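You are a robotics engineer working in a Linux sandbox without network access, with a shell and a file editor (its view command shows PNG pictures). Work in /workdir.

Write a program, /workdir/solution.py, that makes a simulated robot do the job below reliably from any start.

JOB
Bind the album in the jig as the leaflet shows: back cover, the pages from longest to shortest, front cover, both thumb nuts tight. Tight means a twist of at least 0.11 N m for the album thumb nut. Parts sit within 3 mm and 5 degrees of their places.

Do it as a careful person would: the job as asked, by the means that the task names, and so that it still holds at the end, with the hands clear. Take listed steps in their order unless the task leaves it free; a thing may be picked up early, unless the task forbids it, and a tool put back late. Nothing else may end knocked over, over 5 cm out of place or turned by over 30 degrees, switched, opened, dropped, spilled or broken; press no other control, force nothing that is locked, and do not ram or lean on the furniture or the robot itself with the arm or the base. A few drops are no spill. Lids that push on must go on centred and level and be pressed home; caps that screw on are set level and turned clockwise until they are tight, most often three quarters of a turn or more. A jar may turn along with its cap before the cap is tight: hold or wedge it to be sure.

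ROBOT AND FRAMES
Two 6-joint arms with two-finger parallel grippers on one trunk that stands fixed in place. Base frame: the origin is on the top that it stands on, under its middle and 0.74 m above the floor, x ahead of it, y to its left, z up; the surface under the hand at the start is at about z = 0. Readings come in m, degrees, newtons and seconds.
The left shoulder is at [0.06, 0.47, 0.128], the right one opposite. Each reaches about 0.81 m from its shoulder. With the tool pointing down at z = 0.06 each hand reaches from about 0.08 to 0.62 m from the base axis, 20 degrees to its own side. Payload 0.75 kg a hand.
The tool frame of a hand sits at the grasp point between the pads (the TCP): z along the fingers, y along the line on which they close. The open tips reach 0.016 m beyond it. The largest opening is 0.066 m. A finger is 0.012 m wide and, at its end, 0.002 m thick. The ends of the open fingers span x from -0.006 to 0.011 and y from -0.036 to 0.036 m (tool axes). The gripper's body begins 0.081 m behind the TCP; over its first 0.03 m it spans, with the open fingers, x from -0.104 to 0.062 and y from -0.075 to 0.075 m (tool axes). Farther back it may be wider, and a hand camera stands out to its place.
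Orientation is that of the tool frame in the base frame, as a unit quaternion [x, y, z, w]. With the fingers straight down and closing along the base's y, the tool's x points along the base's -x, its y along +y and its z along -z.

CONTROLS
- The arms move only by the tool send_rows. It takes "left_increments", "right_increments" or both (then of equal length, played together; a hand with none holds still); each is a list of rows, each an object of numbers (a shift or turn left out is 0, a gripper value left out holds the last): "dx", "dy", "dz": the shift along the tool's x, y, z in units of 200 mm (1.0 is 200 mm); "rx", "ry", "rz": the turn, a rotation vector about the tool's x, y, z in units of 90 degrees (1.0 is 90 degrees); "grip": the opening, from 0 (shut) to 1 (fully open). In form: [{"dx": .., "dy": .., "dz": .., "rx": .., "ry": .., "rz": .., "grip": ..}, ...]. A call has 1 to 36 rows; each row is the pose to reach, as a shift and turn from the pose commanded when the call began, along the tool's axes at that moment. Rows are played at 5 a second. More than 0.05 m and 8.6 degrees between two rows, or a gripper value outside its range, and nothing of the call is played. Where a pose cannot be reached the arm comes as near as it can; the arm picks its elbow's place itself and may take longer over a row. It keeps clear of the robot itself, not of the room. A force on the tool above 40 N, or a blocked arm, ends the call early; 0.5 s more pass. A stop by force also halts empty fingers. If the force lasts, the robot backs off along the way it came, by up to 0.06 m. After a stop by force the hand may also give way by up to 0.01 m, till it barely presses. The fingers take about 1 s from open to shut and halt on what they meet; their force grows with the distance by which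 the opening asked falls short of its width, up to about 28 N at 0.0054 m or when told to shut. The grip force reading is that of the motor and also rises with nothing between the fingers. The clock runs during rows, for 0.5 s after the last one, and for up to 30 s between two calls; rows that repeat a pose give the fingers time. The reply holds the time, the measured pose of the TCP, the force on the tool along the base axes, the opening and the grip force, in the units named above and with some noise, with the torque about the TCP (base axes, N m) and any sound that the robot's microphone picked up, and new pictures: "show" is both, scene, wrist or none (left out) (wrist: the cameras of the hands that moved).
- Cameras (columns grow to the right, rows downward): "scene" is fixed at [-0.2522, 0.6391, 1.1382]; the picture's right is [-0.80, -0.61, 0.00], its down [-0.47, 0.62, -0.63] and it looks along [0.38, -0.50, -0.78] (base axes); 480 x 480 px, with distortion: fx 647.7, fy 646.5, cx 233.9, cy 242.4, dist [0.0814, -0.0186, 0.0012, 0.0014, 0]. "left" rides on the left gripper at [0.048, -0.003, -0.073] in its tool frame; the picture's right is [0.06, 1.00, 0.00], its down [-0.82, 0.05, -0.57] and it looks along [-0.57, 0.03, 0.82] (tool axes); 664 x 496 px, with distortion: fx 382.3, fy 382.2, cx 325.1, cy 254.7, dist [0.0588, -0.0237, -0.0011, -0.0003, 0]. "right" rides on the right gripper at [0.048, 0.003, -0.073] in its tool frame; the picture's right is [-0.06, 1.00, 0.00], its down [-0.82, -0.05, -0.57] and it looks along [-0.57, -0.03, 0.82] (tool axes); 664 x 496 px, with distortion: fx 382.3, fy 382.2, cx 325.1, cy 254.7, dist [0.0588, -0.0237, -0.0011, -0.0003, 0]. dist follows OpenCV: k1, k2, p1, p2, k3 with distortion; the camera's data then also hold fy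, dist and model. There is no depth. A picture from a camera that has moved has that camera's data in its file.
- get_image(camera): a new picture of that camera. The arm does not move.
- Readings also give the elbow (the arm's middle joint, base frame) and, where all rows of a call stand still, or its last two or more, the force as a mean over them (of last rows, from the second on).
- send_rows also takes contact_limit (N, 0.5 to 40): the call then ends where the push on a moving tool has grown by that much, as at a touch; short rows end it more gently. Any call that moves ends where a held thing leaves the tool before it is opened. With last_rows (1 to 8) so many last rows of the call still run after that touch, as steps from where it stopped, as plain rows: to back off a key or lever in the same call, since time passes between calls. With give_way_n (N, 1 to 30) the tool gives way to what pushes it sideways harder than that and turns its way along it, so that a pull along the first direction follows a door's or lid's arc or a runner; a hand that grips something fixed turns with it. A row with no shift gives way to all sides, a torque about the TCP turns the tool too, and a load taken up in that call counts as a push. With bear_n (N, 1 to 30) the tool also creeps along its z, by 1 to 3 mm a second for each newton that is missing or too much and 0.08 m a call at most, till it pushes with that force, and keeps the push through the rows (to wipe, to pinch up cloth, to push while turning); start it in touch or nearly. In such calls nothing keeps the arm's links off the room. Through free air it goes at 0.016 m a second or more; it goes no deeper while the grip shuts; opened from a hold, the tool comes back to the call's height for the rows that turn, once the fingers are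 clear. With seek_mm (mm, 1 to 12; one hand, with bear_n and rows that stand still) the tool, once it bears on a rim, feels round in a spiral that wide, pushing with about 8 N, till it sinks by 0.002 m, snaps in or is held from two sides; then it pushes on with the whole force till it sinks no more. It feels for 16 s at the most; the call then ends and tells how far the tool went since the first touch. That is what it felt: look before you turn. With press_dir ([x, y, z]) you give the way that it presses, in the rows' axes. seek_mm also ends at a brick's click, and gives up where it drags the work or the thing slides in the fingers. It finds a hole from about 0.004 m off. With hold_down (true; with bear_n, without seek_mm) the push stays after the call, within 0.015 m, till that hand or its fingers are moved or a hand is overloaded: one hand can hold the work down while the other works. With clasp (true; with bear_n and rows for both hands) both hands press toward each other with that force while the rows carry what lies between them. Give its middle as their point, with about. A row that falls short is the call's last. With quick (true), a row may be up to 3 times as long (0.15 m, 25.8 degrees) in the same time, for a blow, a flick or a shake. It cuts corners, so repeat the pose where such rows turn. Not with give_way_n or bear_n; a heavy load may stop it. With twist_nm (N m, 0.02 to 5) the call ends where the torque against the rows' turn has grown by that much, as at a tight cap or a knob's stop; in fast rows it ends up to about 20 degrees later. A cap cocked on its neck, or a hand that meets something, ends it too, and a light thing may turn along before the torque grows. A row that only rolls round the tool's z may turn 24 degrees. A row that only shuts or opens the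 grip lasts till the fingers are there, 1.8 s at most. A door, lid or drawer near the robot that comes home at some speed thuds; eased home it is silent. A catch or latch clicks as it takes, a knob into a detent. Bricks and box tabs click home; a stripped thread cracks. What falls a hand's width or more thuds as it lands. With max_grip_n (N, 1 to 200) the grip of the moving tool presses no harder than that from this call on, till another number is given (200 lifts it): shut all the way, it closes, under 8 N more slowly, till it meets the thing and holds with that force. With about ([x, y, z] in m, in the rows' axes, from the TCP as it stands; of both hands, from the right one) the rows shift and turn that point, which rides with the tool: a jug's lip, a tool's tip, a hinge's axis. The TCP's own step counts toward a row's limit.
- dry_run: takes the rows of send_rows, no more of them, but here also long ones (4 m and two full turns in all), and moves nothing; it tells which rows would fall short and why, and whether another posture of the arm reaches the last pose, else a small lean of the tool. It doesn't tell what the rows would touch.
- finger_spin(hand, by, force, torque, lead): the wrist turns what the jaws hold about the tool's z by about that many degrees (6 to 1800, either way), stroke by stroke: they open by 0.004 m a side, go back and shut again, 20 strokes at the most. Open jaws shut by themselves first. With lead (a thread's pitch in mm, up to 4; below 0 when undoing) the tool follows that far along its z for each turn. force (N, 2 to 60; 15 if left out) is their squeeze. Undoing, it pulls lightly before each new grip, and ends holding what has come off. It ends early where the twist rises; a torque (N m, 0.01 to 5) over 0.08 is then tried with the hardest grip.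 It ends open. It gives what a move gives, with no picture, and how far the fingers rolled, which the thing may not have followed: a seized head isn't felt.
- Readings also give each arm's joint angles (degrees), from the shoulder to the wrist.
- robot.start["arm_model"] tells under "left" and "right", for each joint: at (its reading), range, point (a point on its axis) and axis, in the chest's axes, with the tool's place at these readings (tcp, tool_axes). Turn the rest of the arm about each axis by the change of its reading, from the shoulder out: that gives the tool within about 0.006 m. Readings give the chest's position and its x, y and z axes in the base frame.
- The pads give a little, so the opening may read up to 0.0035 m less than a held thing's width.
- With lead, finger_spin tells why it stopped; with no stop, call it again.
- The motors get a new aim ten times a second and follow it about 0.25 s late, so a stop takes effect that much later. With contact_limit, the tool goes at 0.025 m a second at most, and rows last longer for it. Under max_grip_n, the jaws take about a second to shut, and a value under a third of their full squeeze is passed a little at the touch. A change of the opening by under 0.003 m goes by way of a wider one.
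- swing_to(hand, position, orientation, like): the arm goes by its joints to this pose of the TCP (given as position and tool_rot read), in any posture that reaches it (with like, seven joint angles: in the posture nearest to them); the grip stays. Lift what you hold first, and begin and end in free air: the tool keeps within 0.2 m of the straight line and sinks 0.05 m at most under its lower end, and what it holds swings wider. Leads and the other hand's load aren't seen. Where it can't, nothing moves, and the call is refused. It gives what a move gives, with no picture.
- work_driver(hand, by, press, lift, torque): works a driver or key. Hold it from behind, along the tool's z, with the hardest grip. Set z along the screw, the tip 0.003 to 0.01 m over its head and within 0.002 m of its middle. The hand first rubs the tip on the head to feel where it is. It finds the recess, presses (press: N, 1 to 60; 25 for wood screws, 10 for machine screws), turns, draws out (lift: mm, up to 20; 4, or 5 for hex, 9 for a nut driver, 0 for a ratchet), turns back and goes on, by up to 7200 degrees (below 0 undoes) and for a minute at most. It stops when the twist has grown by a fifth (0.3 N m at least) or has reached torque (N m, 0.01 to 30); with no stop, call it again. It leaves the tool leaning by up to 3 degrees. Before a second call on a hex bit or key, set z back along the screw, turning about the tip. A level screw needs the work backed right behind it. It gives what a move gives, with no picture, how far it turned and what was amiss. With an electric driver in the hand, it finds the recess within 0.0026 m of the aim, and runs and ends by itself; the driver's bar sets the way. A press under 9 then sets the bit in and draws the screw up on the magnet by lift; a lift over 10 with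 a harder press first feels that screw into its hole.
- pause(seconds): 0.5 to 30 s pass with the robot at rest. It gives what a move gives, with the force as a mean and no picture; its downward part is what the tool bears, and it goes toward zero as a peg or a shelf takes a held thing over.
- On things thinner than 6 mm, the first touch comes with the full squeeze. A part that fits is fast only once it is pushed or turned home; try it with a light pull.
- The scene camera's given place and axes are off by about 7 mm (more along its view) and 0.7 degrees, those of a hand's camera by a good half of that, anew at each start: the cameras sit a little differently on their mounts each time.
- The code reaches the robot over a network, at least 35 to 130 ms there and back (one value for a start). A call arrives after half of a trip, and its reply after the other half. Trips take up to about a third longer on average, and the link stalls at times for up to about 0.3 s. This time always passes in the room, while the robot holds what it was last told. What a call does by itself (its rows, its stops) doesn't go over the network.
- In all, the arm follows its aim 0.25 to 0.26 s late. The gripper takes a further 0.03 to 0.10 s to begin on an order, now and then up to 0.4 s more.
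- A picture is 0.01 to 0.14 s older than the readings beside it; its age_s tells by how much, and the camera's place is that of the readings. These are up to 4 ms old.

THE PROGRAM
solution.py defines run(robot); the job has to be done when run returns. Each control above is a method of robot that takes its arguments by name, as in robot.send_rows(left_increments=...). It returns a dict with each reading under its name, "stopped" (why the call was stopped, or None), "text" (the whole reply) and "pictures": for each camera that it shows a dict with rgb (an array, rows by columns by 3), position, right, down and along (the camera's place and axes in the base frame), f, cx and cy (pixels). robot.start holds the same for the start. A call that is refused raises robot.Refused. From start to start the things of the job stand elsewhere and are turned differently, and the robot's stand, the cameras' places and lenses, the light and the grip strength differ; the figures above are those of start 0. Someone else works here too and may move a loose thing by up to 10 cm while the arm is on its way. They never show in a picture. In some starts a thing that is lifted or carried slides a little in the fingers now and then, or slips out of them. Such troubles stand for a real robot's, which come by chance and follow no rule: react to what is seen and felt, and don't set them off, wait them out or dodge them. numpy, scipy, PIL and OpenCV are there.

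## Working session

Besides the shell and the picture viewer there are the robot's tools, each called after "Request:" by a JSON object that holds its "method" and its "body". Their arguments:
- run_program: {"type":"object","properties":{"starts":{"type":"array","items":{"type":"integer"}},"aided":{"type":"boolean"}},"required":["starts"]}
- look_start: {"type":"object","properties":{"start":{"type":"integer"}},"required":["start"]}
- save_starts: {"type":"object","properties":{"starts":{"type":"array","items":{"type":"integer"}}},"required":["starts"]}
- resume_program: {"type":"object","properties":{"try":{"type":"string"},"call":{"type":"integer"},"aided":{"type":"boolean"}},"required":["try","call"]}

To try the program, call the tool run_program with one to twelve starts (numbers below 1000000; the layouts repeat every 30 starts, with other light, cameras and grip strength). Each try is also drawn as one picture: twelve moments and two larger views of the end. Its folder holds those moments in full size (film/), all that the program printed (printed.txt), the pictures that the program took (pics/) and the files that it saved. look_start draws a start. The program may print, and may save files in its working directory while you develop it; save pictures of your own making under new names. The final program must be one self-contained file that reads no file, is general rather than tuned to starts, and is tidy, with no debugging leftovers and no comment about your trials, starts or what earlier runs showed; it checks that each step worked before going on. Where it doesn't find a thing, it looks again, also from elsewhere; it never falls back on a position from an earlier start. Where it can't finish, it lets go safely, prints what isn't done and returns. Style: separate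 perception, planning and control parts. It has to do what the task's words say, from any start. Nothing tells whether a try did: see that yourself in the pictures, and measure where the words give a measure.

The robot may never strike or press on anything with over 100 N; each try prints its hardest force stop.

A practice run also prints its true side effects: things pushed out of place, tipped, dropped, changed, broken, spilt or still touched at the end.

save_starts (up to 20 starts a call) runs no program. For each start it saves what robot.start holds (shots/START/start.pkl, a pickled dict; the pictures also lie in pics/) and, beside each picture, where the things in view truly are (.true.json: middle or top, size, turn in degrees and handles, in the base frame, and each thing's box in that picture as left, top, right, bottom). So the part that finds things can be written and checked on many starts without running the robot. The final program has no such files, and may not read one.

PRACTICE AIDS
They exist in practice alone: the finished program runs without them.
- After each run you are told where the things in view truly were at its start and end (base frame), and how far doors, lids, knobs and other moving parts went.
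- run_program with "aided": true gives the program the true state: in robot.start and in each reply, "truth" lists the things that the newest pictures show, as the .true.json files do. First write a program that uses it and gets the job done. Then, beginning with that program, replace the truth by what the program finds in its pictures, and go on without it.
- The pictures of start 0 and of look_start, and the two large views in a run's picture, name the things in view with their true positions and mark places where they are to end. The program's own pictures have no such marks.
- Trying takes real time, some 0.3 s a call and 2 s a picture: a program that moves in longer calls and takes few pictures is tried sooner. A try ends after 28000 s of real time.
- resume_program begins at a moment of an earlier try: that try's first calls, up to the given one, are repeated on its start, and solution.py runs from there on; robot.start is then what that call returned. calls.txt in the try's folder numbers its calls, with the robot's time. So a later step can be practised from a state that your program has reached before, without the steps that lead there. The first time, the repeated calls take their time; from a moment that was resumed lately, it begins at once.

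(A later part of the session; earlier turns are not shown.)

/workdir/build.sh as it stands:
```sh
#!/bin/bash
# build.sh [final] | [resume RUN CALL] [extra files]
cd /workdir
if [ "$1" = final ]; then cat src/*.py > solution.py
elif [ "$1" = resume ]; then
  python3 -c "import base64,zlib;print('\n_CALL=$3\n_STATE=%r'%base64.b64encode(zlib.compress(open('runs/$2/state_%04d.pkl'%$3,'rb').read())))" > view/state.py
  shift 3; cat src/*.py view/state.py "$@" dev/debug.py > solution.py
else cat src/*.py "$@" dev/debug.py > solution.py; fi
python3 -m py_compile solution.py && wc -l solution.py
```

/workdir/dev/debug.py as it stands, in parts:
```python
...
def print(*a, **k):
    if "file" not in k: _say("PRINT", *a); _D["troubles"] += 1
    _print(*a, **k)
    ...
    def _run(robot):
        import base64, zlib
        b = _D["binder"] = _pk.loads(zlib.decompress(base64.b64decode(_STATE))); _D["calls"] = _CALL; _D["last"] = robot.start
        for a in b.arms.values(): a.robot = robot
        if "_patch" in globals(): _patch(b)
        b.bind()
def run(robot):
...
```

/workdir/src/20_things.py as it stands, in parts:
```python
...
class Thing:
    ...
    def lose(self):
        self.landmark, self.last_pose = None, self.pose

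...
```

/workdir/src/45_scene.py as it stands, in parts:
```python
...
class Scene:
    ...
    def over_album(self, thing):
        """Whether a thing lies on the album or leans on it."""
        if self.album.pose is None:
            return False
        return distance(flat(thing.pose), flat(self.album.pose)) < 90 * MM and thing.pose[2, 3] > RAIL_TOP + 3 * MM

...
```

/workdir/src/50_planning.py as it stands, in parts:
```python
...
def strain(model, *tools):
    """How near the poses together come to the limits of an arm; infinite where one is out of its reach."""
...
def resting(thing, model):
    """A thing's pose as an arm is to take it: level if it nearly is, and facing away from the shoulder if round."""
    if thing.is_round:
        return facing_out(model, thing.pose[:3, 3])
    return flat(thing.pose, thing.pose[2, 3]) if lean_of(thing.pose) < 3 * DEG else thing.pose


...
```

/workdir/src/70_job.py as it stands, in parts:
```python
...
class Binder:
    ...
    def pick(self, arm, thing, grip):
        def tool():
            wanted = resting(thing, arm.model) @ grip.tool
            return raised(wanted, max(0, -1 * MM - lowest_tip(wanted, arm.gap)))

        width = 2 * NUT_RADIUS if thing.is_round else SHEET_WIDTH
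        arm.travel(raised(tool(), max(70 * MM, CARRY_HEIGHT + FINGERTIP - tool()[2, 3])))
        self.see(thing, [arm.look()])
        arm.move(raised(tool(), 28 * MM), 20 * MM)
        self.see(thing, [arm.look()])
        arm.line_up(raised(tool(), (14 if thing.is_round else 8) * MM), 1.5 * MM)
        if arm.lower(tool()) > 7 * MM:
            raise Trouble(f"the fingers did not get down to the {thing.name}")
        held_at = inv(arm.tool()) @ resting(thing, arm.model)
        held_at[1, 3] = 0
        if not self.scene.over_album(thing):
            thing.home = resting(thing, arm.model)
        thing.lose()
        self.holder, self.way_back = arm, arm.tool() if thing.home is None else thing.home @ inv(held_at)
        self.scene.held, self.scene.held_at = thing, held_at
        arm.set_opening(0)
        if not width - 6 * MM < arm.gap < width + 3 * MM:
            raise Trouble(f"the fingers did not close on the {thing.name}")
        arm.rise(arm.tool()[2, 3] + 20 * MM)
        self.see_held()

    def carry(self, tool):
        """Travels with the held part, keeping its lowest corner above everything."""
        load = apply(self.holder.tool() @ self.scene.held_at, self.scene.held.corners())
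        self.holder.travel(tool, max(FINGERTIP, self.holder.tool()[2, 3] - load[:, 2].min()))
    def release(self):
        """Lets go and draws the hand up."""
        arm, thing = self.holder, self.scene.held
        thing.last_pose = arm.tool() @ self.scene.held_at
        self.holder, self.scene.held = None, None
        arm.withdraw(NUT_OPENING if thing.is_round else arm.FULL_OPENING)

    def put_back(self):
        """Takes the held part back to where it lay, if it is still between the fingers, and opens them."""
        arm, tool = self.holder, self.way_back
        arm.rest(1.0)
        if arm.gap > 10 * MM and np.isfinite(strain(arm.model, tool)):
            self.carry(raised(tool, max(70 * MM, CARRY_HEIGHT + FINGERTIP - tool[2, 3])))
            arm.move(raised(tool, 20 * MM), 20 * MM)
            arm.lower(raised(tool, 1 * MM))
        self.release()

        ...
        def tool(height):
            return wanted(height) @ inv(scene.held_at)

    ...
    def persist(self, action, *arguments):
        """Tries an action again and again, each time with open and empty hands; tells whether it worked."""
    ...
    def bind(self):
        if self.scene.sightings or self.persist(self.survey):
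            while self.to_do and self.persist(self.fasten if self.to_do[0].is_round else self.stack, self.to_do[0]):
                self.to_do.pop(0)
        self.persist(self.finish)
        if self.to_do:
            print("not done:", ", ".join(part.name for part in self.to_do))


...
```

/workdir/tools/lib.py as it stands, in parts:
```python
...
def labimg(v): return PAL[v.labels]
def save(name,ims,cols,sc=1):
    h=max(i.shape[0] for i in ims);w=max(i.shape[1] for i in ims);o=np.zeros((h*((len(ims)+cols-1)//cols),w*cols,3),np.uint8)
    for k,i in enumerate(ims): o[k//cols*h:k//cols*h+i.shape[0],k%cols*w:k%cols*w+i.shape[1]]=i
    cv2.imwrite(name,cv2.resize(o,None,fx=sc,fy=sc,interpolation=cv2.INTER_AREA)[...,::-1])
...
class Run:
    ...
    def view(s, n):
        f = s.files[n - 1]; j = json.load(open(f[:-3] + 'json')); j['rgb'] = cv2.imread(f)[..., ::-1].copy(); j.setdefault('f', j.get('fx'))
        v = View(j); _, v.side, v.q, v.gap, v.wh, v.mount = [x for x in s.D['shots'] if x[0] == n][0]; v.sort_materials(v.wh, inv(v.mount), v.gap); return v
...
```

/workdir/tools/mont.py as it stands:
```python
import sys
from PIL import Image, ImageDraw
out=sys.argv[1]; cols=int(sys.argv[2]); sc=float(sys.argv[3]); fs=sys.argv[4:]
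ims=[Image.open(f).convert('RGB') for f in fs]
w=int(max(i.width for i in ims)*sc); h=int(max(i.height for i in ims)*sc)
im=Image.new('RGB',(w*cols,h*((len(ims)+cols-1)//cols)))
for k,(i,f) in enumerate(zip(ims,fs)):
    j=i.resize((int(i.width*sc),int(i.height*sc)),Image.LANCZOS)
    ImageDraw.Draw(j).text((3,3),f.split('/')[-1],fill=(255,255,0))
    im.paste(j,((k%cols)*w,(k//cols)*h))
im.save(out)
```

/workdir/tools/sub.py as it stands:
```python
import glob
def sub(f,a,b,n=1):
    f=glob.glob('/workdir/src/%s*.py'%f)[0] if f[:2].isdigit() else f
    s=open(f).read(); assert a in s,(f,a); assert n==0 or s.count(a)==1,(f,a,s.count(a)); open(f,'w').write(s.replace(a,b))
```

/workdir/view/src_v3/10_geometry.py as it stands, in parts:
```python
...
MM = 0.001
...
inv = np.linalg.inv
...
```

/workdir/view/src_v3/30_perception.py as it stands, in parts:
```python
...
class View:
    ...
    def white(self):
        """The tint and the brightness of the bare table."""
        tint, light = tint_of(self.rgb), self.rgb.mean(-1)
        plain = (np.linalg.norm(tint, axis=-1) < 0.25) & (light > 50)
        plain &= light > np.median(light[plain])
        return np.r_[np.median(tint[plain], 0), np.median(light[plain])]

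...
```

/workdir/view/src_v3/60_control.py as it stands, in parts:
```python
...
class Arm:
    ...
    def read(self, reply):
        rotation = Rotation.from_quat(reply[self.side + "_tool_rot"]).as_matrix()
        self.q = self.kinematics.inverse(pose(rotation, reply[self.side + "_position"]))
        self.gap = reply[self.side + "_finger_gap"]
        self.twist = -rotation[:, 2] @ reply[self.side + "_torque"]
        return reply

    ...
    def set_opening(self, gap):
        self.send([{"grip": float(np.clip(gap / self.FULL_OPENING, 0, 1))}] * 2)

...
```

```bash
cd /workdir && cat > /tmp/e3.py <<'EOF'
import sys; sys.path.insert(0,'tools')
from sub import sub
sub('70','''        if not self.scene.over_album(thing):
            thing.home = resting(thing, arm.model)
        thing.lose()
        self.holder, self.way_back = arm, arm.tool() if thing.home is None else thing.home @ inv(held_at)
        self.scene.held, self.scene.held_at = thing, held_at
        arm.set_opening(0)
        if not width - 6 * MM < arm.gap < width + 3 * MM:
''','''        self.holder, self.way_back = arm, arm.tool()
        if not self.scene.over_album(thing):
            thing.home = thing.pose
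        elif thing.home is not None and np.isfinite(strain(arm.model, thing.home @ inv(held_at))):
            self.way_back = thing.home @ inv(held_at)
        thing.lose()
        self.scene.held, self.scene.held_at = thing, held_at
        arm.set_opening(0)
        if not width - 6 * MM < arm.gap < width + 3 * MM:
            self.release()
''')
sub('70','if arm.gap > 10 * MM and np.isfinite(strain(arm.model, tool)):','if arm.gap > 10 * MM:')
sub('70','if self.scene.sightings or self.persist(self.survey):','if self.persist(self.survey):')
sub('dev/debug.py','        b.bind()','        Binder.survey = lambda s: None\n        b.bind()')
EOF
python3 /tmp/e3.py && ./build.sh
```

```text
1760 solution.py
```

Request:
{"method": "run_program", "body": {"starts": [61,62,63,64,65,66,67,68,69,70,78,86]}}

```text
start 61: the program ran to its end; ended at 1213 s after 812 calls; force stops 0; side effects: none; picture: runs/032_start61/film.png
truly, at the start (base frame, m): binding jig middle [0.285, -0.08, 0.013], turned -90.0 degrees; album back cover middle [0.314, 0.1, 0.034], turned 2.0 degrees; album page middle [0.323, -0.42, 0.018], turned -10.0 degrees; album page middle [0.349, -0.271, 0.018], turned -10.0 degrees; album page middle [0.307, 0.328, 0.018], turned 2.0 degrees; album page middle [0.31, -0.495, 0.018], turned -10.0 degrees; album page middle [0.336, -0.345, 0.018], turned -10.0 degrees; album page middle [0.311, 0.176, 0.018], turned 2.0 degrees; album front cover middle [0.309, 0.252, 0.018], turned 2.0 degrees; album thumb nut middle [0.191, 0.135, 0.013], turned -88.0 degrees; second album board middle [0.305, -0.379, 0.008], turned -100.0 degrees; first album board middle [0.285, 0.213, 0.008], turned -88.0 degrees; album leaflet middle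 [0.569, -0.062, 0.133], turned -92.0 degrees
truly, at the end (base frame, m): binding jig middle [0.285, -0.08, 0.013], turned -90.0 degrees; album back cover middle [0.284, -0.081, 0.04], turned -90.0 degrees; album page middle [0.283, -0.077, 0.028], turned -91.0 degrees; album page middle [0.284, -0.073, 0.031], turned -90.0 degrees; album page middle [0.284, -0.068, 0.034], turned -90.0 degrees; album page middle [0.284, -0.063, 0.037], turned -90.0 degrees; album page middle [0.284, -0.058, 0.04], turned -90.0 degrees; album page middle [0.284, -0.052, 0.043], turned -91.0 degrees; album front cover middle [0.284, -0.047, 0.046], turned -90.0 degrees; album thumb nut middle [0.303, -0.017, 0.055], turned -110.0 degrees; album thumb nut middle [0.303, -0.077, 0.055], turned -108.0 degrees; second album board middle [0.305, -0.379, 0.008], turned -100.0 degrees; first album board middle [0.285, 0.213, 0.008], turned -88.0 degrees
the front cover is not seen in the fingers
the first thumb nut is not seen where it was

start 62: the program ran to its end; ended at 1552 s after 914 calls; force stops 0; side effects: none; picture: runs/032_start62/film.png
truly, at the start (base frame, m): binding jig middle [0.335, 0.07, 0.013], turned -90.0 degrees; album back cover middle [0.355, 0.242, 0.034], turned -3.0 degrees; album page middle [0.376, -0.266, 0.018], turned -4.0 degrees; album page middle [0.385, -0.115, 0.018], turned -4.0 degrees; album page middle [0.368, 0.47, 0.018], turned -3.0 degrees; album page middle [0.371, -0.342, 0.018], turned -4.0 degrees; album page middle [0.38, -0.19, 0.018], turned -4.0 degrees; album page middle [0.359, 0.318, 0.018], turned -3.0 degrees; album front cover middle [0.364, 0.394, 0.018], turned -3.0 degrees; album thumb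 nut middle [0.235, 0.287, 0.013], turned -93.0 degrees; album thumb nut middle [0.261, -0.145, 0.013], turned -94.0 degrees; first album board middle [0.336, 0.358, 0.008], turned -93.0 degrees; second album board middle [0.353, -0.227, 0.008], turned -94.0 degrees; album leaflet middle [0.627, 0.057, 0.133], turned -92.0 degrees
truly, at the end (base frame, m): binding jig middle [0.335, 0.07, 0.013], turned -90.0 degrees; album back cover middle [0.335, 0.07, 0.04], turned -90.0 degrees; album page middle [0.336, 0.074, 0.028], turned -90.0 degrees; album page middle [0.335, 0.078, 0.031], turned -91.0 degrees; album page middle [0.335, 0.083, 0.034], turned -91.0 degrees; album page middle [0.336, 0.089, 0.037], turned -90.0 degrees; album page middle [0.335, 0.094, 0.04], turned -90.0 degrees; album page middle [0.336, 0.098, 0.043], turned -91.0 degrees; album front cover middle [0.336, 0.104, 0.046], turned -90.0 degrees; album thumb nut middle [0.355, 0.134, 0.055], turned -117.0 degrees; album thumb nut middle [0.354, 0.074, 0.055], turned -105.0 degrees; first album board middle [0.336, 0.358, 0.008], turned -93.0 degrees; second album board middle [0.353, -0.227, 0.008], turned -94.0 degrees
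the first thumb nut is not seen where it was
the front cover is not seen where it was
the front cover is not found
the front cover is not found
the front cover is not found

start 63: the program ran to its end; ended at 1563 s after 829 calls; force stops 0; side effects: none; picture: runs/032_start63/film.png
truly, at the start (base frame, m): binding jig middle [0.266, 0.134, 0.013], turned 0.0 degrees; album back cover middle [0.329, 0.249, 0.034], turned 0.0 degrees; album page middle [0.315, -0.241, 0.018], turned -3.0 degrees; album page middle [0.323, -0.089, 0.018], turned -3.0 degrees; album page middle [0.327, 0.477, 0.018], turned 0.0 degrees; album page middle [0.311, -0.317, 0.018], turned -3.0 degrees; album page middle [0.319, -0.165, 0.018], turned -3.0 degrees; album page middle [0.328, 0.325, 0.018], turned 0.0 degrees; album front cover middle [0.328, 0.401, 0.018], turned 0.0 degrees; album thumb nut middle [0.199, -0.121, 0.013], turned -93.0 degrees; second album board middle [0.292, -0.202, 0.008], turned -93.0 degrees; first album board middle [0.303, 0.363, 0.008], turned -90.0 degrees; album leaflet middle [0.581, 0.08, 0.133], turned -89.0 degrees
truly, at the end (base frame, m): binding jig middle [0.266, 0.134, 0.013], turned 0.0 degrees; album back cover middle [0.266, 0.133, 0.04], turned 0.0 degrees; album page middle [0.261, 0.134, 0.028], turned 0.0 degrees; album page middle [0.257, 0.133, 0.031], turned 0.0 degrees; album page middle [0.252, 0.134, 0.034], turned 0.0 degrees; album page middle [0.247, 0.134, 0.037], turned 0.0 degrees; album page middle [0.242, 0.134, 0.04], turned 0.0 degrees; album page middle [0.236, 0.133, 0.043], turned -1.0 degrees; album front cover middle [0.231, 0.134, 0.046], turned -1.0 degrees; album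 thumb nut middle [0.203, 0.153, 0.058], turned 74.0 degrees; first album board middle [0.303, 0.363, 0.008], turned -90.0 degrees; second album board middle [0.292, -0.202, 0.008], turned -93.0 degrees
the front cover is not seen where it was
the front cover is not found
the front cover is not found
the front cover is not found
the front cover is not found
the front cover is not found
the front cover is not found
not done: first thumb nut, second thumb nut

start 64: the program ran to its end; ended at 1078 s after 726 calls; force stops 0; side effects: none; picture: runs/032_start64/film.png
truly, at the start (base frame, m): binding jig middle [0.235, 0.02, 0.013], turned -90.0 degrees; album back cover middle [0.303, 0.198, 0.034], turned 9.0 degrees; album page middle [0.287, -0.319, 0.018], turned 5.0 degrees; album page middle [0.275, -0.168, 0.018], turned 5.0 degrees; album page middle [0.269, 0.424, 0.018], turned 9.0 degrees; album page middle [0.293, -0.395, 0.018], turned 5.0 degrees; album page middle [0.281, -0.244, 0.018], turned 5.0 degrees; album page middle [0.292, 0.273, 0.018], turned 9.0 degrees; album front cover middle [0.28, 0.348, 0.018], turned 9.0 degrees; album thumb nut middle [0.156, -0.215, 0.013], turned -85.0 degrees; album leaflet middle [0.533, 0.038, 0.133], turned -89.0 degrees; first album board middle [0.261, 0.307, 0.008], turned -81.0 degrees; second album board middle [0.259, -0.283, 0.008], turned -85.0 degrees
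truly, at the end (base frame, m): binding jig middle [0.235, 0.02, 0.013], turned -90.0 degrees; album back cover middle [0.235, 0.02, 0.04], turned -90.0 degrees; album page middle [0.234, 0.024, 0.028], turned -91.0 degrees; album page middle [0.234, 0.029, 0.031], turned -91.0 degrees; album page middle [0.234, 0.033, 0.034], turned -90.0 degrees; album page middle [0.234, 0.039, 0.037], turned -90.0 degrees; album page middle [0.234, 0.044, 0.04], turned -90.0 degrees; album page middle [0.235, 0.049, 0.043], turned -91.0 degrees; album front cover middle [0.235, 0.054, 0.046], turned -91.0 degrees; album thumb nut middle [0.254, 0.084, 0.055], turned -105.0 degrees; album thumb nut middle [0.254, 0.024, 0.055], turned -113.0 degrees; first album board middle [0.261, 0.307, 0.008], turned -81.0 degrees; second album board middle [0.259, -0.283, 0.008], turned -85.0 degrees
the front cover is not seen where it was

start 65: the program ran to its end; ended at 1674 s after 833 calls; force stops 0; side effects: none; picture: runs/032_start65/film.png
truly, at the start (base frame, m): binding jig middle [0.285, -0.03, 0.013], turned -90.0 degrees; album back cover middle [0.339, 0.148, 0.034], turned 5.0 degrees; album page middle [0.306, -0.366, 0.018], turned -12.0 degrees; album page middle [0.338, -0.217, 0.018], turned -12.0 degrees; album page middle [0.32, 0.375, 0.018], turned 5.0 degrees; album page middle [0.291, -0.44, 0.018], turned -12.0 degrees; album page middle [0.322, -0.291, 0.018], turned -12.0 degrees; album page middle [0.333, 0.224, 0.018], turned 5.0 degrees; album front cover middle [0.326, 0.299, 0.018], turned 5.0 degrees; album thumb nut middle [0.214, 0.175, 0.013], turned -85.0 degrees; album thumb nut middle [0.21, -0.229, 0.013], turned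 -102.0 degrees; first album board middle [0.304, 0.259, 0.008], turned -85.0 degrees; second album board middle [0.29, -0.323, 0.008], turned -102.0 degrees; album leaflet middle [0.583, -0.024, 0.133], turned -90.0 degrees
truly, at the end (base frame, m): binding jig middle [0.285, -0.03, 0.013], turned -90.0 degrees; album back cover middle [0.285, -0.03, 0.04], turned -90.0 degrees; album page middle [0.284, -0.027, 0.028], turned -90.0 degrees; album page middle [0.285, -0.022, 0.031], turned -90.0 degrees; album page middle [0.284, -0.017, 0.034], turned -90.0 degrees; album page middle [0.284, -0.012, 0.037], turned -90.0 degrees; album page middle [0.284, -0.007, 0.04], turned -90.0 degrees; album page middle [0.284, -0.002, 0.043], turned -90.0 degrees; album front cover middle [0.284, 0.003, 0.046], turned -90.0 degrees; album thumb nut middle [0.214, 0.176, 0.013], turned -85.0 degrees; album thumb nut middle [0.304, -0.026, 0.059], turned 9.0 degrees; second album board middle [0.29, -0.323, 0.008], turned -102.0 degrees; first album board middle [0.304, 0.259, 0.008], turned -85.0 degrees
the front cover is not seen where it was
the front cover is not found
the front cover is not seen where it was
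the front cover is not found
the front cover is not found
the front cover is not seen where it was
the front cover is not seen where it was
not done: first thumb nut, second thumb nut

start 66: the program ran to its end; ended at 1090 s after 709 calls; force stops 0; side effects: none; picture: runs/032_start66/film.png
truly, at the start (base frame, m): binding jig middle [0.285, -0.08, 0.013], turned -90.0 degrees; album back cover middle [0.343, 0.091, 0.034], turned -1.0 degrees; album page middle [0.335, -0.394, 0.018], turned 5.0 degrees; album page middle [0.321, -0.242, 0.018], turned 5.0 degrees; album page middle [0.349, 0.319, 0.018], turned -1.0 degrees; album page middle [0.342, -0.469, 0.018], turned 5.0 degrees; album page middle [0.328, -0.318, 0.018], turned 5.0 degrees; album page middle [0.345, 0.167, 0.018], turned -1.0 degrees; album front cover middle [0.347, 0.243, 0.018], turned -1.0 degrees; album thumb nut middle [0.222, 0.132, 0.013], turned -91.0 degrees; album thumb nut middle [0.203, -0.292, 0.013], turned -85.0 degrees; first album board middle [0.321, 0.205, 0.008], turned -91.0 degrees; album leaflet middle [0.566, -0.081, 0.133], turned -90.0 degrees; second album board middle [0.307, -0.358, 0.008], turned -85.0 degrees
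truly, at the end (base frame, m): binding jig middle [0.285, -0.08, 0.013], turned -90.0 degrees; album back cover middle [0.284, -0.081, 0.04], turned -90.0 degrees; album page middle [0.283, -0.076, 0.028], turned -90.0 degrees; album page middle [0.285, -0.071, 0.031], turned -90.0 degrees; album page middle [0.285, -0.066, 0.034], turned -90.0 degrees; album page middle [0.284, -0.062, 0.037], turned -90.0 degrees; album page middle [0.285, -0.057, 0.04], turned -90.0 degrees; album page middle [0.285, -0.051, 0.043], turned -90.0 degrees; album front cover middle [0.284, -0.046, 0.046], turned -90.0 degrees; album thumb nut middle [0.304, -0.017, 0.055], turned -111.0 degrees; album thumb nut middle [0.303, -0.077, 0.055], turned -98.0 degrees; second album board middle [0.306, -0.358, 0.008], turned -85.0 degrees; first album board middle [0.321, 0.205, 0.008], turned -91.0 degrees

start 67: the program ran to its end; ended at 1554 s after 927 calls; force stops 0; side effects: none; picture: runs/032_start67/film.png
truly, at the start (base frame, m): binding jig middle [0.235, 0.02, 0.013], turned -90.0 degrees; album back cover middle [0.28, 0.194, 0.034], turned 4.0 degrees; album page middle [0.264, -0.294, 0.018], turned 4.0 degrees; album page middle [0.253, -0.142, 0.018], turned 4.0 degrees; album page middle [0.265, 0.422, 0.018], turned 4.0 degrees; album page middle [0.27, -0.37, 0.018], turned 4.0 degrees; album page middle [0.259, -0.218, 0.018], turned 4.0 degrees; album page middle [0.275, 0.27, 0.018], turned 4.0 degrees; album front cover middle [0.27, 0.346, 0.018], turned 4.0 degrees; album thumb nut middle [0.144, 0.241, 0.013], turned 171.0 degrees; album thumb nut middle [0.136, -0.206, 0.013], turned 169.0 degrees; album leaflet middle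 [0.536, 0.006, 0.133], turned -89.0 degrees; second album board middle [0.236, -0.258, 0.008], turned -86.0 degrees; first album board middle [0.248, 0.307, 0.008], turned -86.0 degrees
truly, at the end (base frame, m): binding jig middle [0.235, 0.02, 0.013], turned -90.0 degrees; album back cover middle [0.235, 0.02, 0.04], turned -90.0 degrees; album page middle [0.234, 0.023, 0.028], turned -91.0 degrees; album page middle [0.234, 0.028, 0.031], turned -91.0 degrees; album page middle [0.234, 0.034, 0.034], turned -90.0 degrees; album page middle [0.235, 0.038, 0.037], turned -90.0 degrees; album page middle [0.235, 0.043, 0.04], turned -90.0 degrees; album page middle [0.235, 0.049, 0.043], turned -91.0 degrees; album front cover middle [0.235, 0.053, 0.046], turned -90.0 degrees; album thumb nut middle [0.255, 0.084, 0.055], turned 151.0 degrees; album thumb nut middle [0.254, 0.024, 0.055], turned 143.0 degrees; first album board middle [0.248, 0.307, 0.008], turned -86.0 degrees; second album board middle [0.236, -0.258, 0.008], turned -86.0 degrees
the front cover is not seen where it was
the front cover is not seen where it was
the front cover is not seen where it was
the front cover is not seen where it was
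the front cover is not seen where it was
the front cover is not seen where it was

start 68: the program ran to its end; ended at 1491 s after 860 calls; force stops 0; side effects: none; picture: runs/032_start68/film.png
truly, at the start (base frame, m): binding jig middle [0.335, -0.03, 0.013], turned -90.0 degrees; album back cover middle [0.358, 0.13, 0.034], turned -1.0 degrees; album page middle [0.388, -0.375, 0.018], turned -2.0 degrees; album page middle [0.392, -0.223, 0.018], turned -2.0 degrees; album page middle [0.362, 0.358, 0.018], turned -1.0 degrees; album page middle [0.386, -0.451, 0.018], turned -2.0 degrees; album page middle [0.39, -0.299, 0.018], turned -2.0 degrees; album page middle [0.359, 0.206, 0.018], turned -1.0 degrees; album front cover middle [0.361, 0.282, 0.018], turned -1.0 degrees; album thumb nut middle [0.236, 0.17, 0.013], turned -91.0 degrees; album thumb nut middle [0.277, -0.24, 0.013], turned 67.0 degrees; first album board middle [0.335, 0.244, 0.008], turned -91.0 degrees; second album board middle [0.364, -0.336, 0.008], turned -92.0 degrees; album leaflet middle [0.625, -0.03, 0.133], turned -90.0 degrees
truly, at the end (base frame, m): binding jig middle [0.335, -0.03, 0.013], turned -90.0 degrees; album back cover middle [0.334, -0.03, 0.04], turned -90.0 degrees; album page middle [0.334, -0.025, 0.028], turned -90.0 degrees; album page middle [0.335, -0.02, 0.031], turned -90.0 degrees; album page middle [0.335, -0.016, 0.034], turned -90.0 degrees; album page middle [0.334, -0.01, 0.037], turned -90.0 degrees; album page middle [0.334, -0.006, 0.04], turned -90.0 degrees; album page middle [0.334, 0.0, 0.043], turned -90.0 degrees; album front cover middle [0.334, 0.004, 0.046], turned -90.0 degrees; album thumb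 nut middle [0.353, 0.034, 0.061], turned -88.0 degrees; album thumb nut middle [0.353, -0.026, 0.055], turned 64.0 degrees; second album board middle [0.364, -0.336, 0.008], turned -92.0 degrees; first album board middle [0.335, 0.244, 0.008], turned -91.0 degrees
the front cover is not seen where it was
the front cover is not seen where it was
the front cover is not seen where it was
the front cover is not seen where it was
the front cover is not seen where it was
the front cover is not seen where it was
the front cover is not seen where it was
not done: second thumb nut

start 69: the program ran to its end; ended at 967 s after 669 calls; force stops 0; side effects: none; picture: runs/032_start69/film.png
truly, at the start (base frame, m): binding jig middle [0.304, -0.087, 0.013], turned -54.0 degrees; album back cover middle [0.345, 0.111, 0.034], turned 1.0 degrees; album page middle [0.328, -0.411, 0.018], turned -4.0 degrees; album page middle [0.337, -0.259, 0.018], turned -4.0 degrees; album page middle [0.339, 0.339, 0.018], turned 1.0 degrees; album page middle [0.323, -0.487, 0.018], turned -4.0 degrees; album page middle [0.332, -0.335, 0.018], turned -4.0 degrees; album page middle [0.343, 0.187, 0.018], turned 1.0 degrees; album front cover middle [0.341, 0.263, 0.018], turned 1.0 degrees; album thumb nut middle [0.222, 0.146, 0.013], turned -89.0 degrees; album thumb nut middle [0.227, -0.298, 0.013], turned -48.0 degrees; second album board middle [0.305, -0.371, 0.008], turned -94.0 degrees; first album board middle [0.317, 0.224, 0.008], turned -89.0 degrees; album leaflet middle [0.585, -0.086, 0.133], turned -89.0 degrees
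truly, at the end (base frame, m): binding jig middle [0.304, -0.087, 0.013], turned -54.0 degrees; album back cover middle [0.304, -0.087, 0.04], turned -54.0 degrees; album page middle [0.302, -0.084, 0.028], turned -54.0 degrees; album page middle [0.298, -0.08, 0.031], turned -54.0 degrees; album page middle [0.296, -0.075, 0.034], turned -54.0 degrees; album page middle [0.292, -0.071, 0.037], turned -54.0 degrees; album page middle [0.289, -0.067, 0.04], turned -55.0 degrees; album page middle [0.287, -0.063, 0.043], turned -54.0 degrees; album front cover middle [0.284, -0.059, 0.046], turned -55.0 degrees; album thumb nut middle [0.281, -0.024, 0.055], turned -113.0 degrees; album thumb nut middle [0.317, -0.072, 0.055], turned -57.0 degrees; second album board middle [0.305, -0.371, 0.008], turned -94.0 degrees; first album board middle [0.317, 0.224, 0.008], turned -89.0 degrees

start 70: the program ran to its end; ended at 1195 s after 768 calls; force stops 0; side effects: none; picture: runs/032_start70/film.png
truly, at the start (base frame, m): binding jig middle [0.271, -0.016, 0.013], turned -124.0 degrees; album back cover middle [0.349, 0.164, 0.034], turned 8.0 degrees; album page middle [0.341, -0.374, 0.018], turned -5.0 degrees; album page middle [0.354, -0.223, 0.018], turned -5.0 degrees; album page middle [0.317, 0.39, 0.018], turned 8.0 degrees; album page middle [0.335, -0.45, 0.018], turned -5.0 degrees; album page middle [0.348, -0.298, 0.018], turned -5.0 degrees; album page middle [0.339, 0.239, 0.018], turned 8.0 degrees; album front cover middle [0.328, 0.315, 0.018], turned 8.0 degrees; album thumb nut middle [0.223, 0.185, 0.013], turned -82.0 degrees; album thumb nut middle [0.229, -0.25, 0.013], turned -95.0 degrees; second album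 board middle [0.32, -0.334, 0.008], turned -95.0 degrees; album leaflet middle [0.58, -0.036, 0.133], turned -92.0 degrees; first album board middle [0.309, 0.273, 0.008], turned -82.0 degrees
truly, at the end (base frame, m): binding jig middle [0.271, -0.016, 0.013], turned -124.0 degrees; album back cover middle [0.271, -0.016, 0.04], turned -125.0 degrees; album page middle [0.273, -0.013, 0.028], turned -124.0 degrees; album page middle [0.275, -0.009, 0.031], turned -124.0 degrees; album page middle [0.28, -0.004, 0.034], turned -125.0 degrees; album page middle [0.282, 0.0, 0.037], turned -125.0 degrees; album page middle [0.284, 0.004, 0.04], turned -125.0 degrees; album page middle [0.288, 0.008, 0.043], turned -125.0 degrees; album front cover middle [0.291, 0.013, 0.046], turned -125.0 degrees; album thumb nut middle [0.323, 0.026, 0.055], turned -94.0 degrees; album thumb nut middle [0.289, -0.023, 0.055], turned -93.0 degrees; second album board middle [0.319, -0.334, 0.008], turned -95.0 degrees; first album board middle [0.309, 0.273, 0.008], turned -82.0 degrees
the yellow page lies badly in the fingers
the front cover is not seen where it was

start 78: the program ran to its end; ended at 1229 s after 868 calls; force stops 0; side effects: none; picture: runs/032_start78/film.png
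truly, at the start (base frame, m): binding jig middle [0.335, 0.07, 0.013], turned -90.0 degrees; album back cover middle [0.361, 0.232, 0.034], turned -2.0 degrees; album page middle [0.349, -0.261, 0.018], turned -12.0 degrees; album page middle [0.38, -0.112, 0.018], turned -12.0 degrees; album page middle [0.367, 0.46, 0.018], turned -2.0 degrees; album page middle [0.333, -0.335, 0.018], turned -12.0 degrees; album page middle [0.364, -0.186, 0.018], turned -12.0 degrees; album page middle [0.363, 0.308, 0.018], turned -2.0 degrees; album front cover middle [0.365, 0.384, 0.018], turned -2.0 degrees; album thumb nut middle [0.24, 0.273, 0.013], turned -92.0 degrees; album thumb nut middle [0.253, -0.124, 0.013], turned -102.0 degrees; second album board middle [0.332, -0.218, 0.008], turned -102.0 degrees; album leaflet middle [0.635, 0.052, 0.133], turned -91.0 degrees; first album board middle [0.339, 0.346, 0.008], turned -92.0 degrees
truly, at the end (base frame, m): binding jig middle [0.336, 0.069, 0.013], turned -91.0 degrees; album back cover middle [0.337, 0.069, 0.04], turned -91.0 degrees; album page middle [0.338, 0.073, 0.028], turned -90.0 degrees; album page middle [0.336, 0.077, 0.031], turned -91.0 degrees; album page middle [0.336, 0.082, 0.034], turned -91.0 degrees; album page middle [0.336, 0.087, 0.037], turned -91.0 degrees; album page middle [0.337, 0.093, 0.04], turned -91.0 degrees; album page middle [0.337, 0.098, 0.043], turned -91.0 degrees; album front cover middle [0.337, 0.103, 0.046], turned -91.0 degrees; album thumb nut middle [0.356, 0.073, 0.055], turned -130.0 degrees; album thumb nut middle [0.357, 0.133, 0.055], turned -80.0 degrees; first album board middle [0.339, 0.346, 0.008], turned -92.0 degrees; second album board middle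 [0.332, -0.218, 0.008], turned -102.0 degrees
the yellow page is caught; lifting it again
the orange page is caught; lifting it again
the orange page is caught; lifting it again
the orange page is caught; lifting it again
the orange page does not go down
the left arm stopped: stopped in row 1 (left hand): the held thing left the tool; the commanded pose is now the measured one

start 86: the program ran to its end; ended at 1796 s after 977 calls; force stops 0; side effects: none; picture: runs/032_start86/film.png
truly, at the start (base frame, m): binding jig middle [0.335, 0.07, 0.013], turned -90.0 degrees; album back cover middle [0.346, 0.244, 0.034], turned -5.0 degrees; album page middle [0.39, -0.251, 0.018], turned 4.0 degrees; album page middle [0.379, -0.099, 0.018], turned 4.0 degrees; album page middle [0.367, 0.471, 0.018], turned -5.0 degrees; album page middle [0.395, -0.327, 0.018], turned 4.0 degrees; album page middle [0.385, -0.175, 0.018], turned 4.0 degrees; album page middle [0.353, 0.32, 0.018], turned -5.0 degrees; album front cover middle [0.36, 0.396, 0.018], turned -5.0 degrees; album thumb nut middle [0.228, 0.293, 0.013], turned -95.0 degrees; album thumb nut middle [0.26, -0.145, 0.013], turned -86.0 degrees; second album board middle [0.362, -0.215, 0.008], turned -86.0 degrees; first album board middle [0.332, 0.36, 0.008], turned -95.0 degrees; album leaflet middle [0.615, 0.082, 0.133], turned -92.0 degrees
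truly, at the end (base frame, m): binding jig middle [0.335, 0.07, 0.013], turned -90.0 degrees; album back cover middle [0.335, 0.071, 0.04], turned -90.0 degrees; album page middle [0.336, 0.075, 0.028], turned -90.0 degrees; album page middle [0.335, 0.08, 0.031], turned -90.0 degrees; album page middle [0.334, 0.085, 0.034], turned -90.0 degrees; album page middle [0.335, 0.089, 0.037], turned -89.0 degrees; album page middle [0.335, 0.094, 0.04], turned -90.0 degrees; album page middle [0.335, 0.1, 0.043], turned -90.0 degrees; album front cover middle [0.334, 0.104, 0.046], turned -90.0 degrees; album thumb nut middle [0.354, 0.135, 0.06], turned -45.0 degrees; album thumb nut middle [0.354, 0.075, 0.055], turned -95.0 degrees; first album board middle [0.332, 0.36, 0.008], turned -95.0 degrees; second album board middle [0.362, -0.215, 0.008], turned -86.0 degrees
the front cover is not seen where it was
the front cover is not found
the front cover is not found
the front cover is not found
the front cover is not found
the front cover is not found
the front cover is not found
not done: second thumb nut
```

```bash
cd /workdir; for s in 61 62 63 64 65 67 68 70 86; do echo "== $s"; grep -B4 "PRINT the front cover is not seen" runs/032_start$s/log.txt | grep -E "fit front|PRINT" | cut -c1-170 | head -14; done
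```

```text
== 61
[591.7 c373 p72]     fit front cover 0.64 93/145 d [-0.03  0.05 -0.   -0.08 -0.04  0.03] sd [0.14 0.05 0.07 0.29 0.09 0.05]
[591.7 c373 p72]     fit front cover 0.64 94/145 d [-0.05  0.05  0.01 -0.08 -0.05  0.04] sd [0.14 0.05 0.07 0.29 0.09 0.05]
[591.7 c373 p72] PRINT the front cover is not seen in the fingers
== 62
[1028.3 c686 p116]     fit front cover 0.63 65/102 d [ 0.28 -0.1  -0.26  0.03  0.22 -0.31] sd [0.45 0.05 0.29 0.56 0.46 0.28]
[1028.3 c686 p116] PRINT the front cover is not seen where it was
== 63
[661.5 c460 p88]     fit front cover 0.59 38/63 d [-0.15 -0.15 -0.67 -0.05 -0.16 -0.24] sd [0.1  0.11 0.21 0.45 0.24 0.15]
[661.5 c460 p88] PRINT the front cover is not seen where it was
== 64
[893.9 c612 p105]     fit front cover 0.64 62/96 d [ 0.5   0.15 -0.16  0.03  0.2  -0.49] sd [0.32 0.03 0.24 0.56 0.36 0.16]
[893.9 c612 p105] PRINT the front cover is not seen where it was
== 65
[680.2 c451 p85]     fit front cover 0.60 92/116 d [ 3.97 -1.76 -7.55  2.8  -0.29  0.4 ] sd [0.26 0.14 0.2  0.34 0.5  0.38]
[680.2 c451 p85] PRINT the front cover is not seen where it was
[1004.7 c572 p116]     fit front cover 0.53 74/117 d [ 2.88 -1.35 -4.89 -0.48  1.2  -0.24] sd [0.21 0.24 0.45 0.64 0.57 0.28]
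[1004.7 c572 p116] PRINT the front cover is not seen where it was
[1531.6 c779 p171]     fit front cover 0.60 93/117 d [ 3.95 -1.88 -7.09  2.96 -0.3   0.35] sd [0.18 0.14 0.18 0.3  0.35 0.29]
[1531.6 c779 p171] PRINT the front cover is not seen where it was
[1660.2 c828 p180]     fit front cover 0.59 85/116 d [ 4.32 -1.85 -5.25 -1.88  3.   -0.72] sd [0.2  0.15 0.23 0.59 0.46 0.26]
[1660.2 c828 p180] PRINT the front cover is not seen where it was
== 67
[886.8 c605 p103]     fit front cover 0.65 68/105 d [ 1.41  0.26 -0.13  0.12  0.04 -0.21] sd [0.39 0.04 0.28 0.81 0.41 0.18]
[886.8 c605 p103] PRINT the front cover is not seen where it was
[969.3 c641 p109]     fit front cover 0.64 68/106 d [-0.13  0.03 -0.02  0.17 -0.06 -0.03] sd [0.42 0.03 0.35 0.88 0.33 0.15]
[969.3 c641 p109] PRINT the front cover is not seen where it was
[1053.4 c678 p115]     fit front cover 0.65 68/105 d [ 0.18  0.03 -0.21 -0.07  0.17 -0.14] sd [0.43 0.03 0.34 0.87 0.41 0.19]
[1053.4 c678 p115] PRINT the front cover is not seen where it was
[1137.0 c715 p121]     fit front cover 0.64 67/105 d [ 0.19  0.07 -0.02 -0.03  0.04  0.19] sd [0.43 0.03 0.33 0.87 0.41 0.19]
[1137.0 c715 p121] PRINT the front cover is not seen where it was
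[1260.0 c772 p131]     fit front cover 0.64 67/104 d [-0.15  0.04 -0.15 -0.01  0.1   0.05] sd [0.42 0.03 0.33 0.87 0.4  0.19]
[1260.0 c772 p131] PRINT the front cover is not seen where it was
[1358.6 c815 p139]     fit front cover 0.64 67/104 d [-0.05 -0.18 -0.18  0.13  0.15 -0.06] sd [0.43 0.03 0.3  0.79 0.42 0.2 ]
[1358.6 c815 p139] PRINT the front cover is not seen where it was
== 68
[987.1 c625 p105]     fit front cover 0.52 48/91 d [-1.23 -0.05 -0.23 -0.59 -1.2   0.8 ] sd [0.35 0.05 0.27 0.66 0.37 0.22]
[987.1 c625 p105] PRINT the front cover is not seen where it was
[1069.7 c663 p111]     fit front cover 0.55 52/93 d [-1.05 -0.02 -0.36 -0.53 -0.85  0.72] sd [0.35 0.04 0.25 0.57 0.36 0.2 ]
[1069.7 c663 p111] PRINT the front cover is not seen where it was
[1151.9 c700 p117]     fit front cover 0.54 50/92 d [-1.04 -0.02 -0.26 -0.55 -0.95  0.79] sd [0.36 0.04 0.26 0.6  0.4  0.23]
[1151.9 c700 p117] PRINT the front cover is not seen where it was
[1230.8 c737 p123]     fit front cover 0.58 54/92 d [-0.84 -0.1  -0.28 -0.33 -0.68  0.55] sd [0.39 0.04 0.28 0.65 0.42 0.24]
[1230.8 c737 p123] PRINT the front cover is not seen where it was
[1312.2 c777 p129]     fit front cover 0.53 48/93 d [-0.55  0.01 -0.06 -0.16 -0.47  0.56] sd [0.55 0.05 0.28 0.66 0.64 0.37]
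[1312.2 c777 p129] PRINT the front cover is not seen where it was
[1393.6 c816 p135]     fit front cover 0.54 50/92 d [-1.24 -0.21 -0.39 -0.65 -1.13  0.83] sd [0.38 0.05 0.26 0.6  0.42 0.24]
[1393.6 c816 p135] PRINT the front cover is not seen where it was
[1477.3 c855 p141]     fit front cover 0.63 58/93 d [-0.37 -0.03  0.09 -0.06 -0.07  0.2 ] sd [0.3  0.04 0.24 0.56 0.37 0.2 ]
[1477.3 c855 p141] PRINT the front cover is not seen where it was
== 70
[807.9 c502 p93]     fit front cover 0.64 68/105 d [ 0.03 -0.47 -0.29  0.19 -0.1   0.19] sd [0.42 0.06 0.34 0.63 0.43 0.27]
[807.9 c502 p93] PRINT the front cover is not seen where it was
== 86
[912.1 c608 p104]     fit front cover 0.60 61/100 d [-0.56 -0.37  0.2  -0.04  0.19  0.03] sd [0.46 0.06 0.34 0.66 0.52 0.31]
[912.1 c608 p104] PRINT the front cover is not seen where it was
```

```bash
cd /workdir && python3 tools/mont.py view/m.png 3 0.85 runs/032_start61/fit_072.jpg runs/032_start62/fit_116.jpg runs/032_start63/fit_088.jpg runs/032_start64/fit_105.jpg runs/032_start65/fit_085.jpg runs/032_start67/fit_103.jpg runs/032_start68/fit_105.jpg runs/032_start70/fit_093.jpg runs/032_start86/fit_104.jpg; du -sh runs/032_start61; df -h /workdir | tail -1
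```

```text
65M	runs/032_start61
/dev/vda        252G  2.5G   79G   3% /
```

View /workdir/view/m.png

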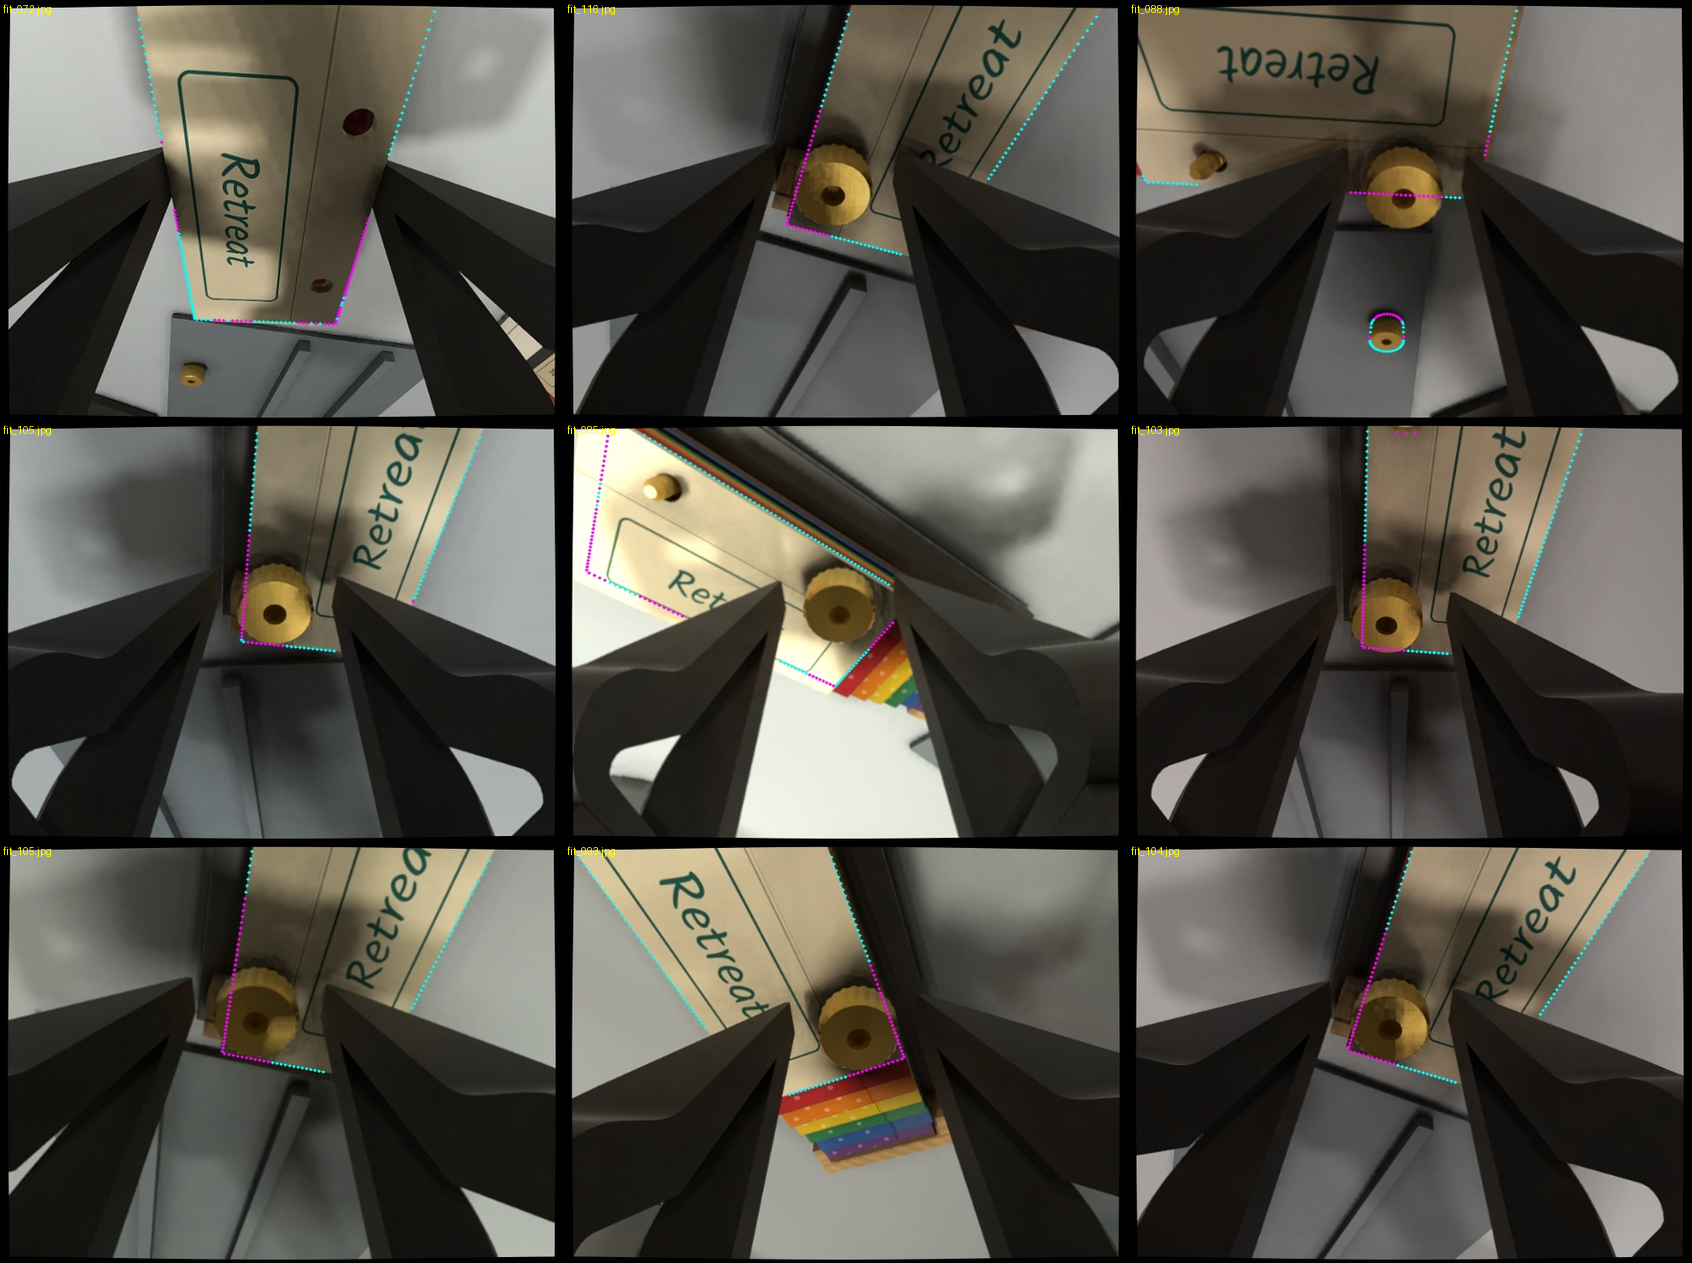

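```bash
cd /workdir && cat > /tmp/t.py <<'EOF'
exec(open('tools/lib.py').read())
ims=[]
for s,n in ((61,72),(65,85),(68,105),(63,88),(63,89),(63,90),(63,91),(62,117),(62,118),(86,105)):
    r=Run('032_start%d'%s); v=r.view(n); ims+=[v.rgb.astype(np.uint8),labimg(v)]; print(s,n,v.wh,v.white())
save('view/m.png',ims,4,0.65)
EOF
python3 /tmp/t.py
```

```text
61 72 [  0.01  -0.02 199.67] [  0.01  -0.02 175.67]
65 85 [  0.03  -0.03 212.  ] [  0.03  -0.03 230.67]
68 105 [  0.02  -0.03 165.33] [  0.03  -0.04 156.33]
63 88 [  0.03  -0.   154.  ] [  0.03  -0.   143.33]
63 89 [  0.03  -0.   154.  ] [  0.03  -0.   156.  ]
63 90 [  0.03  -0.   154.  ] [  0.02  -0.   152.33]
63 91 [  0.03  -0.   154.  ] [  0.02  -0.   141.67]
62 117 [  0.01  -0.01 177.  ] [  0.    -0.01 160.33]
62 118 [  0.01  -0.01 177.  ] [  0.    -0.01 160.  ]
86 105 [  0.03   0.   161.33] [  0.03   0.   170.  ]
```

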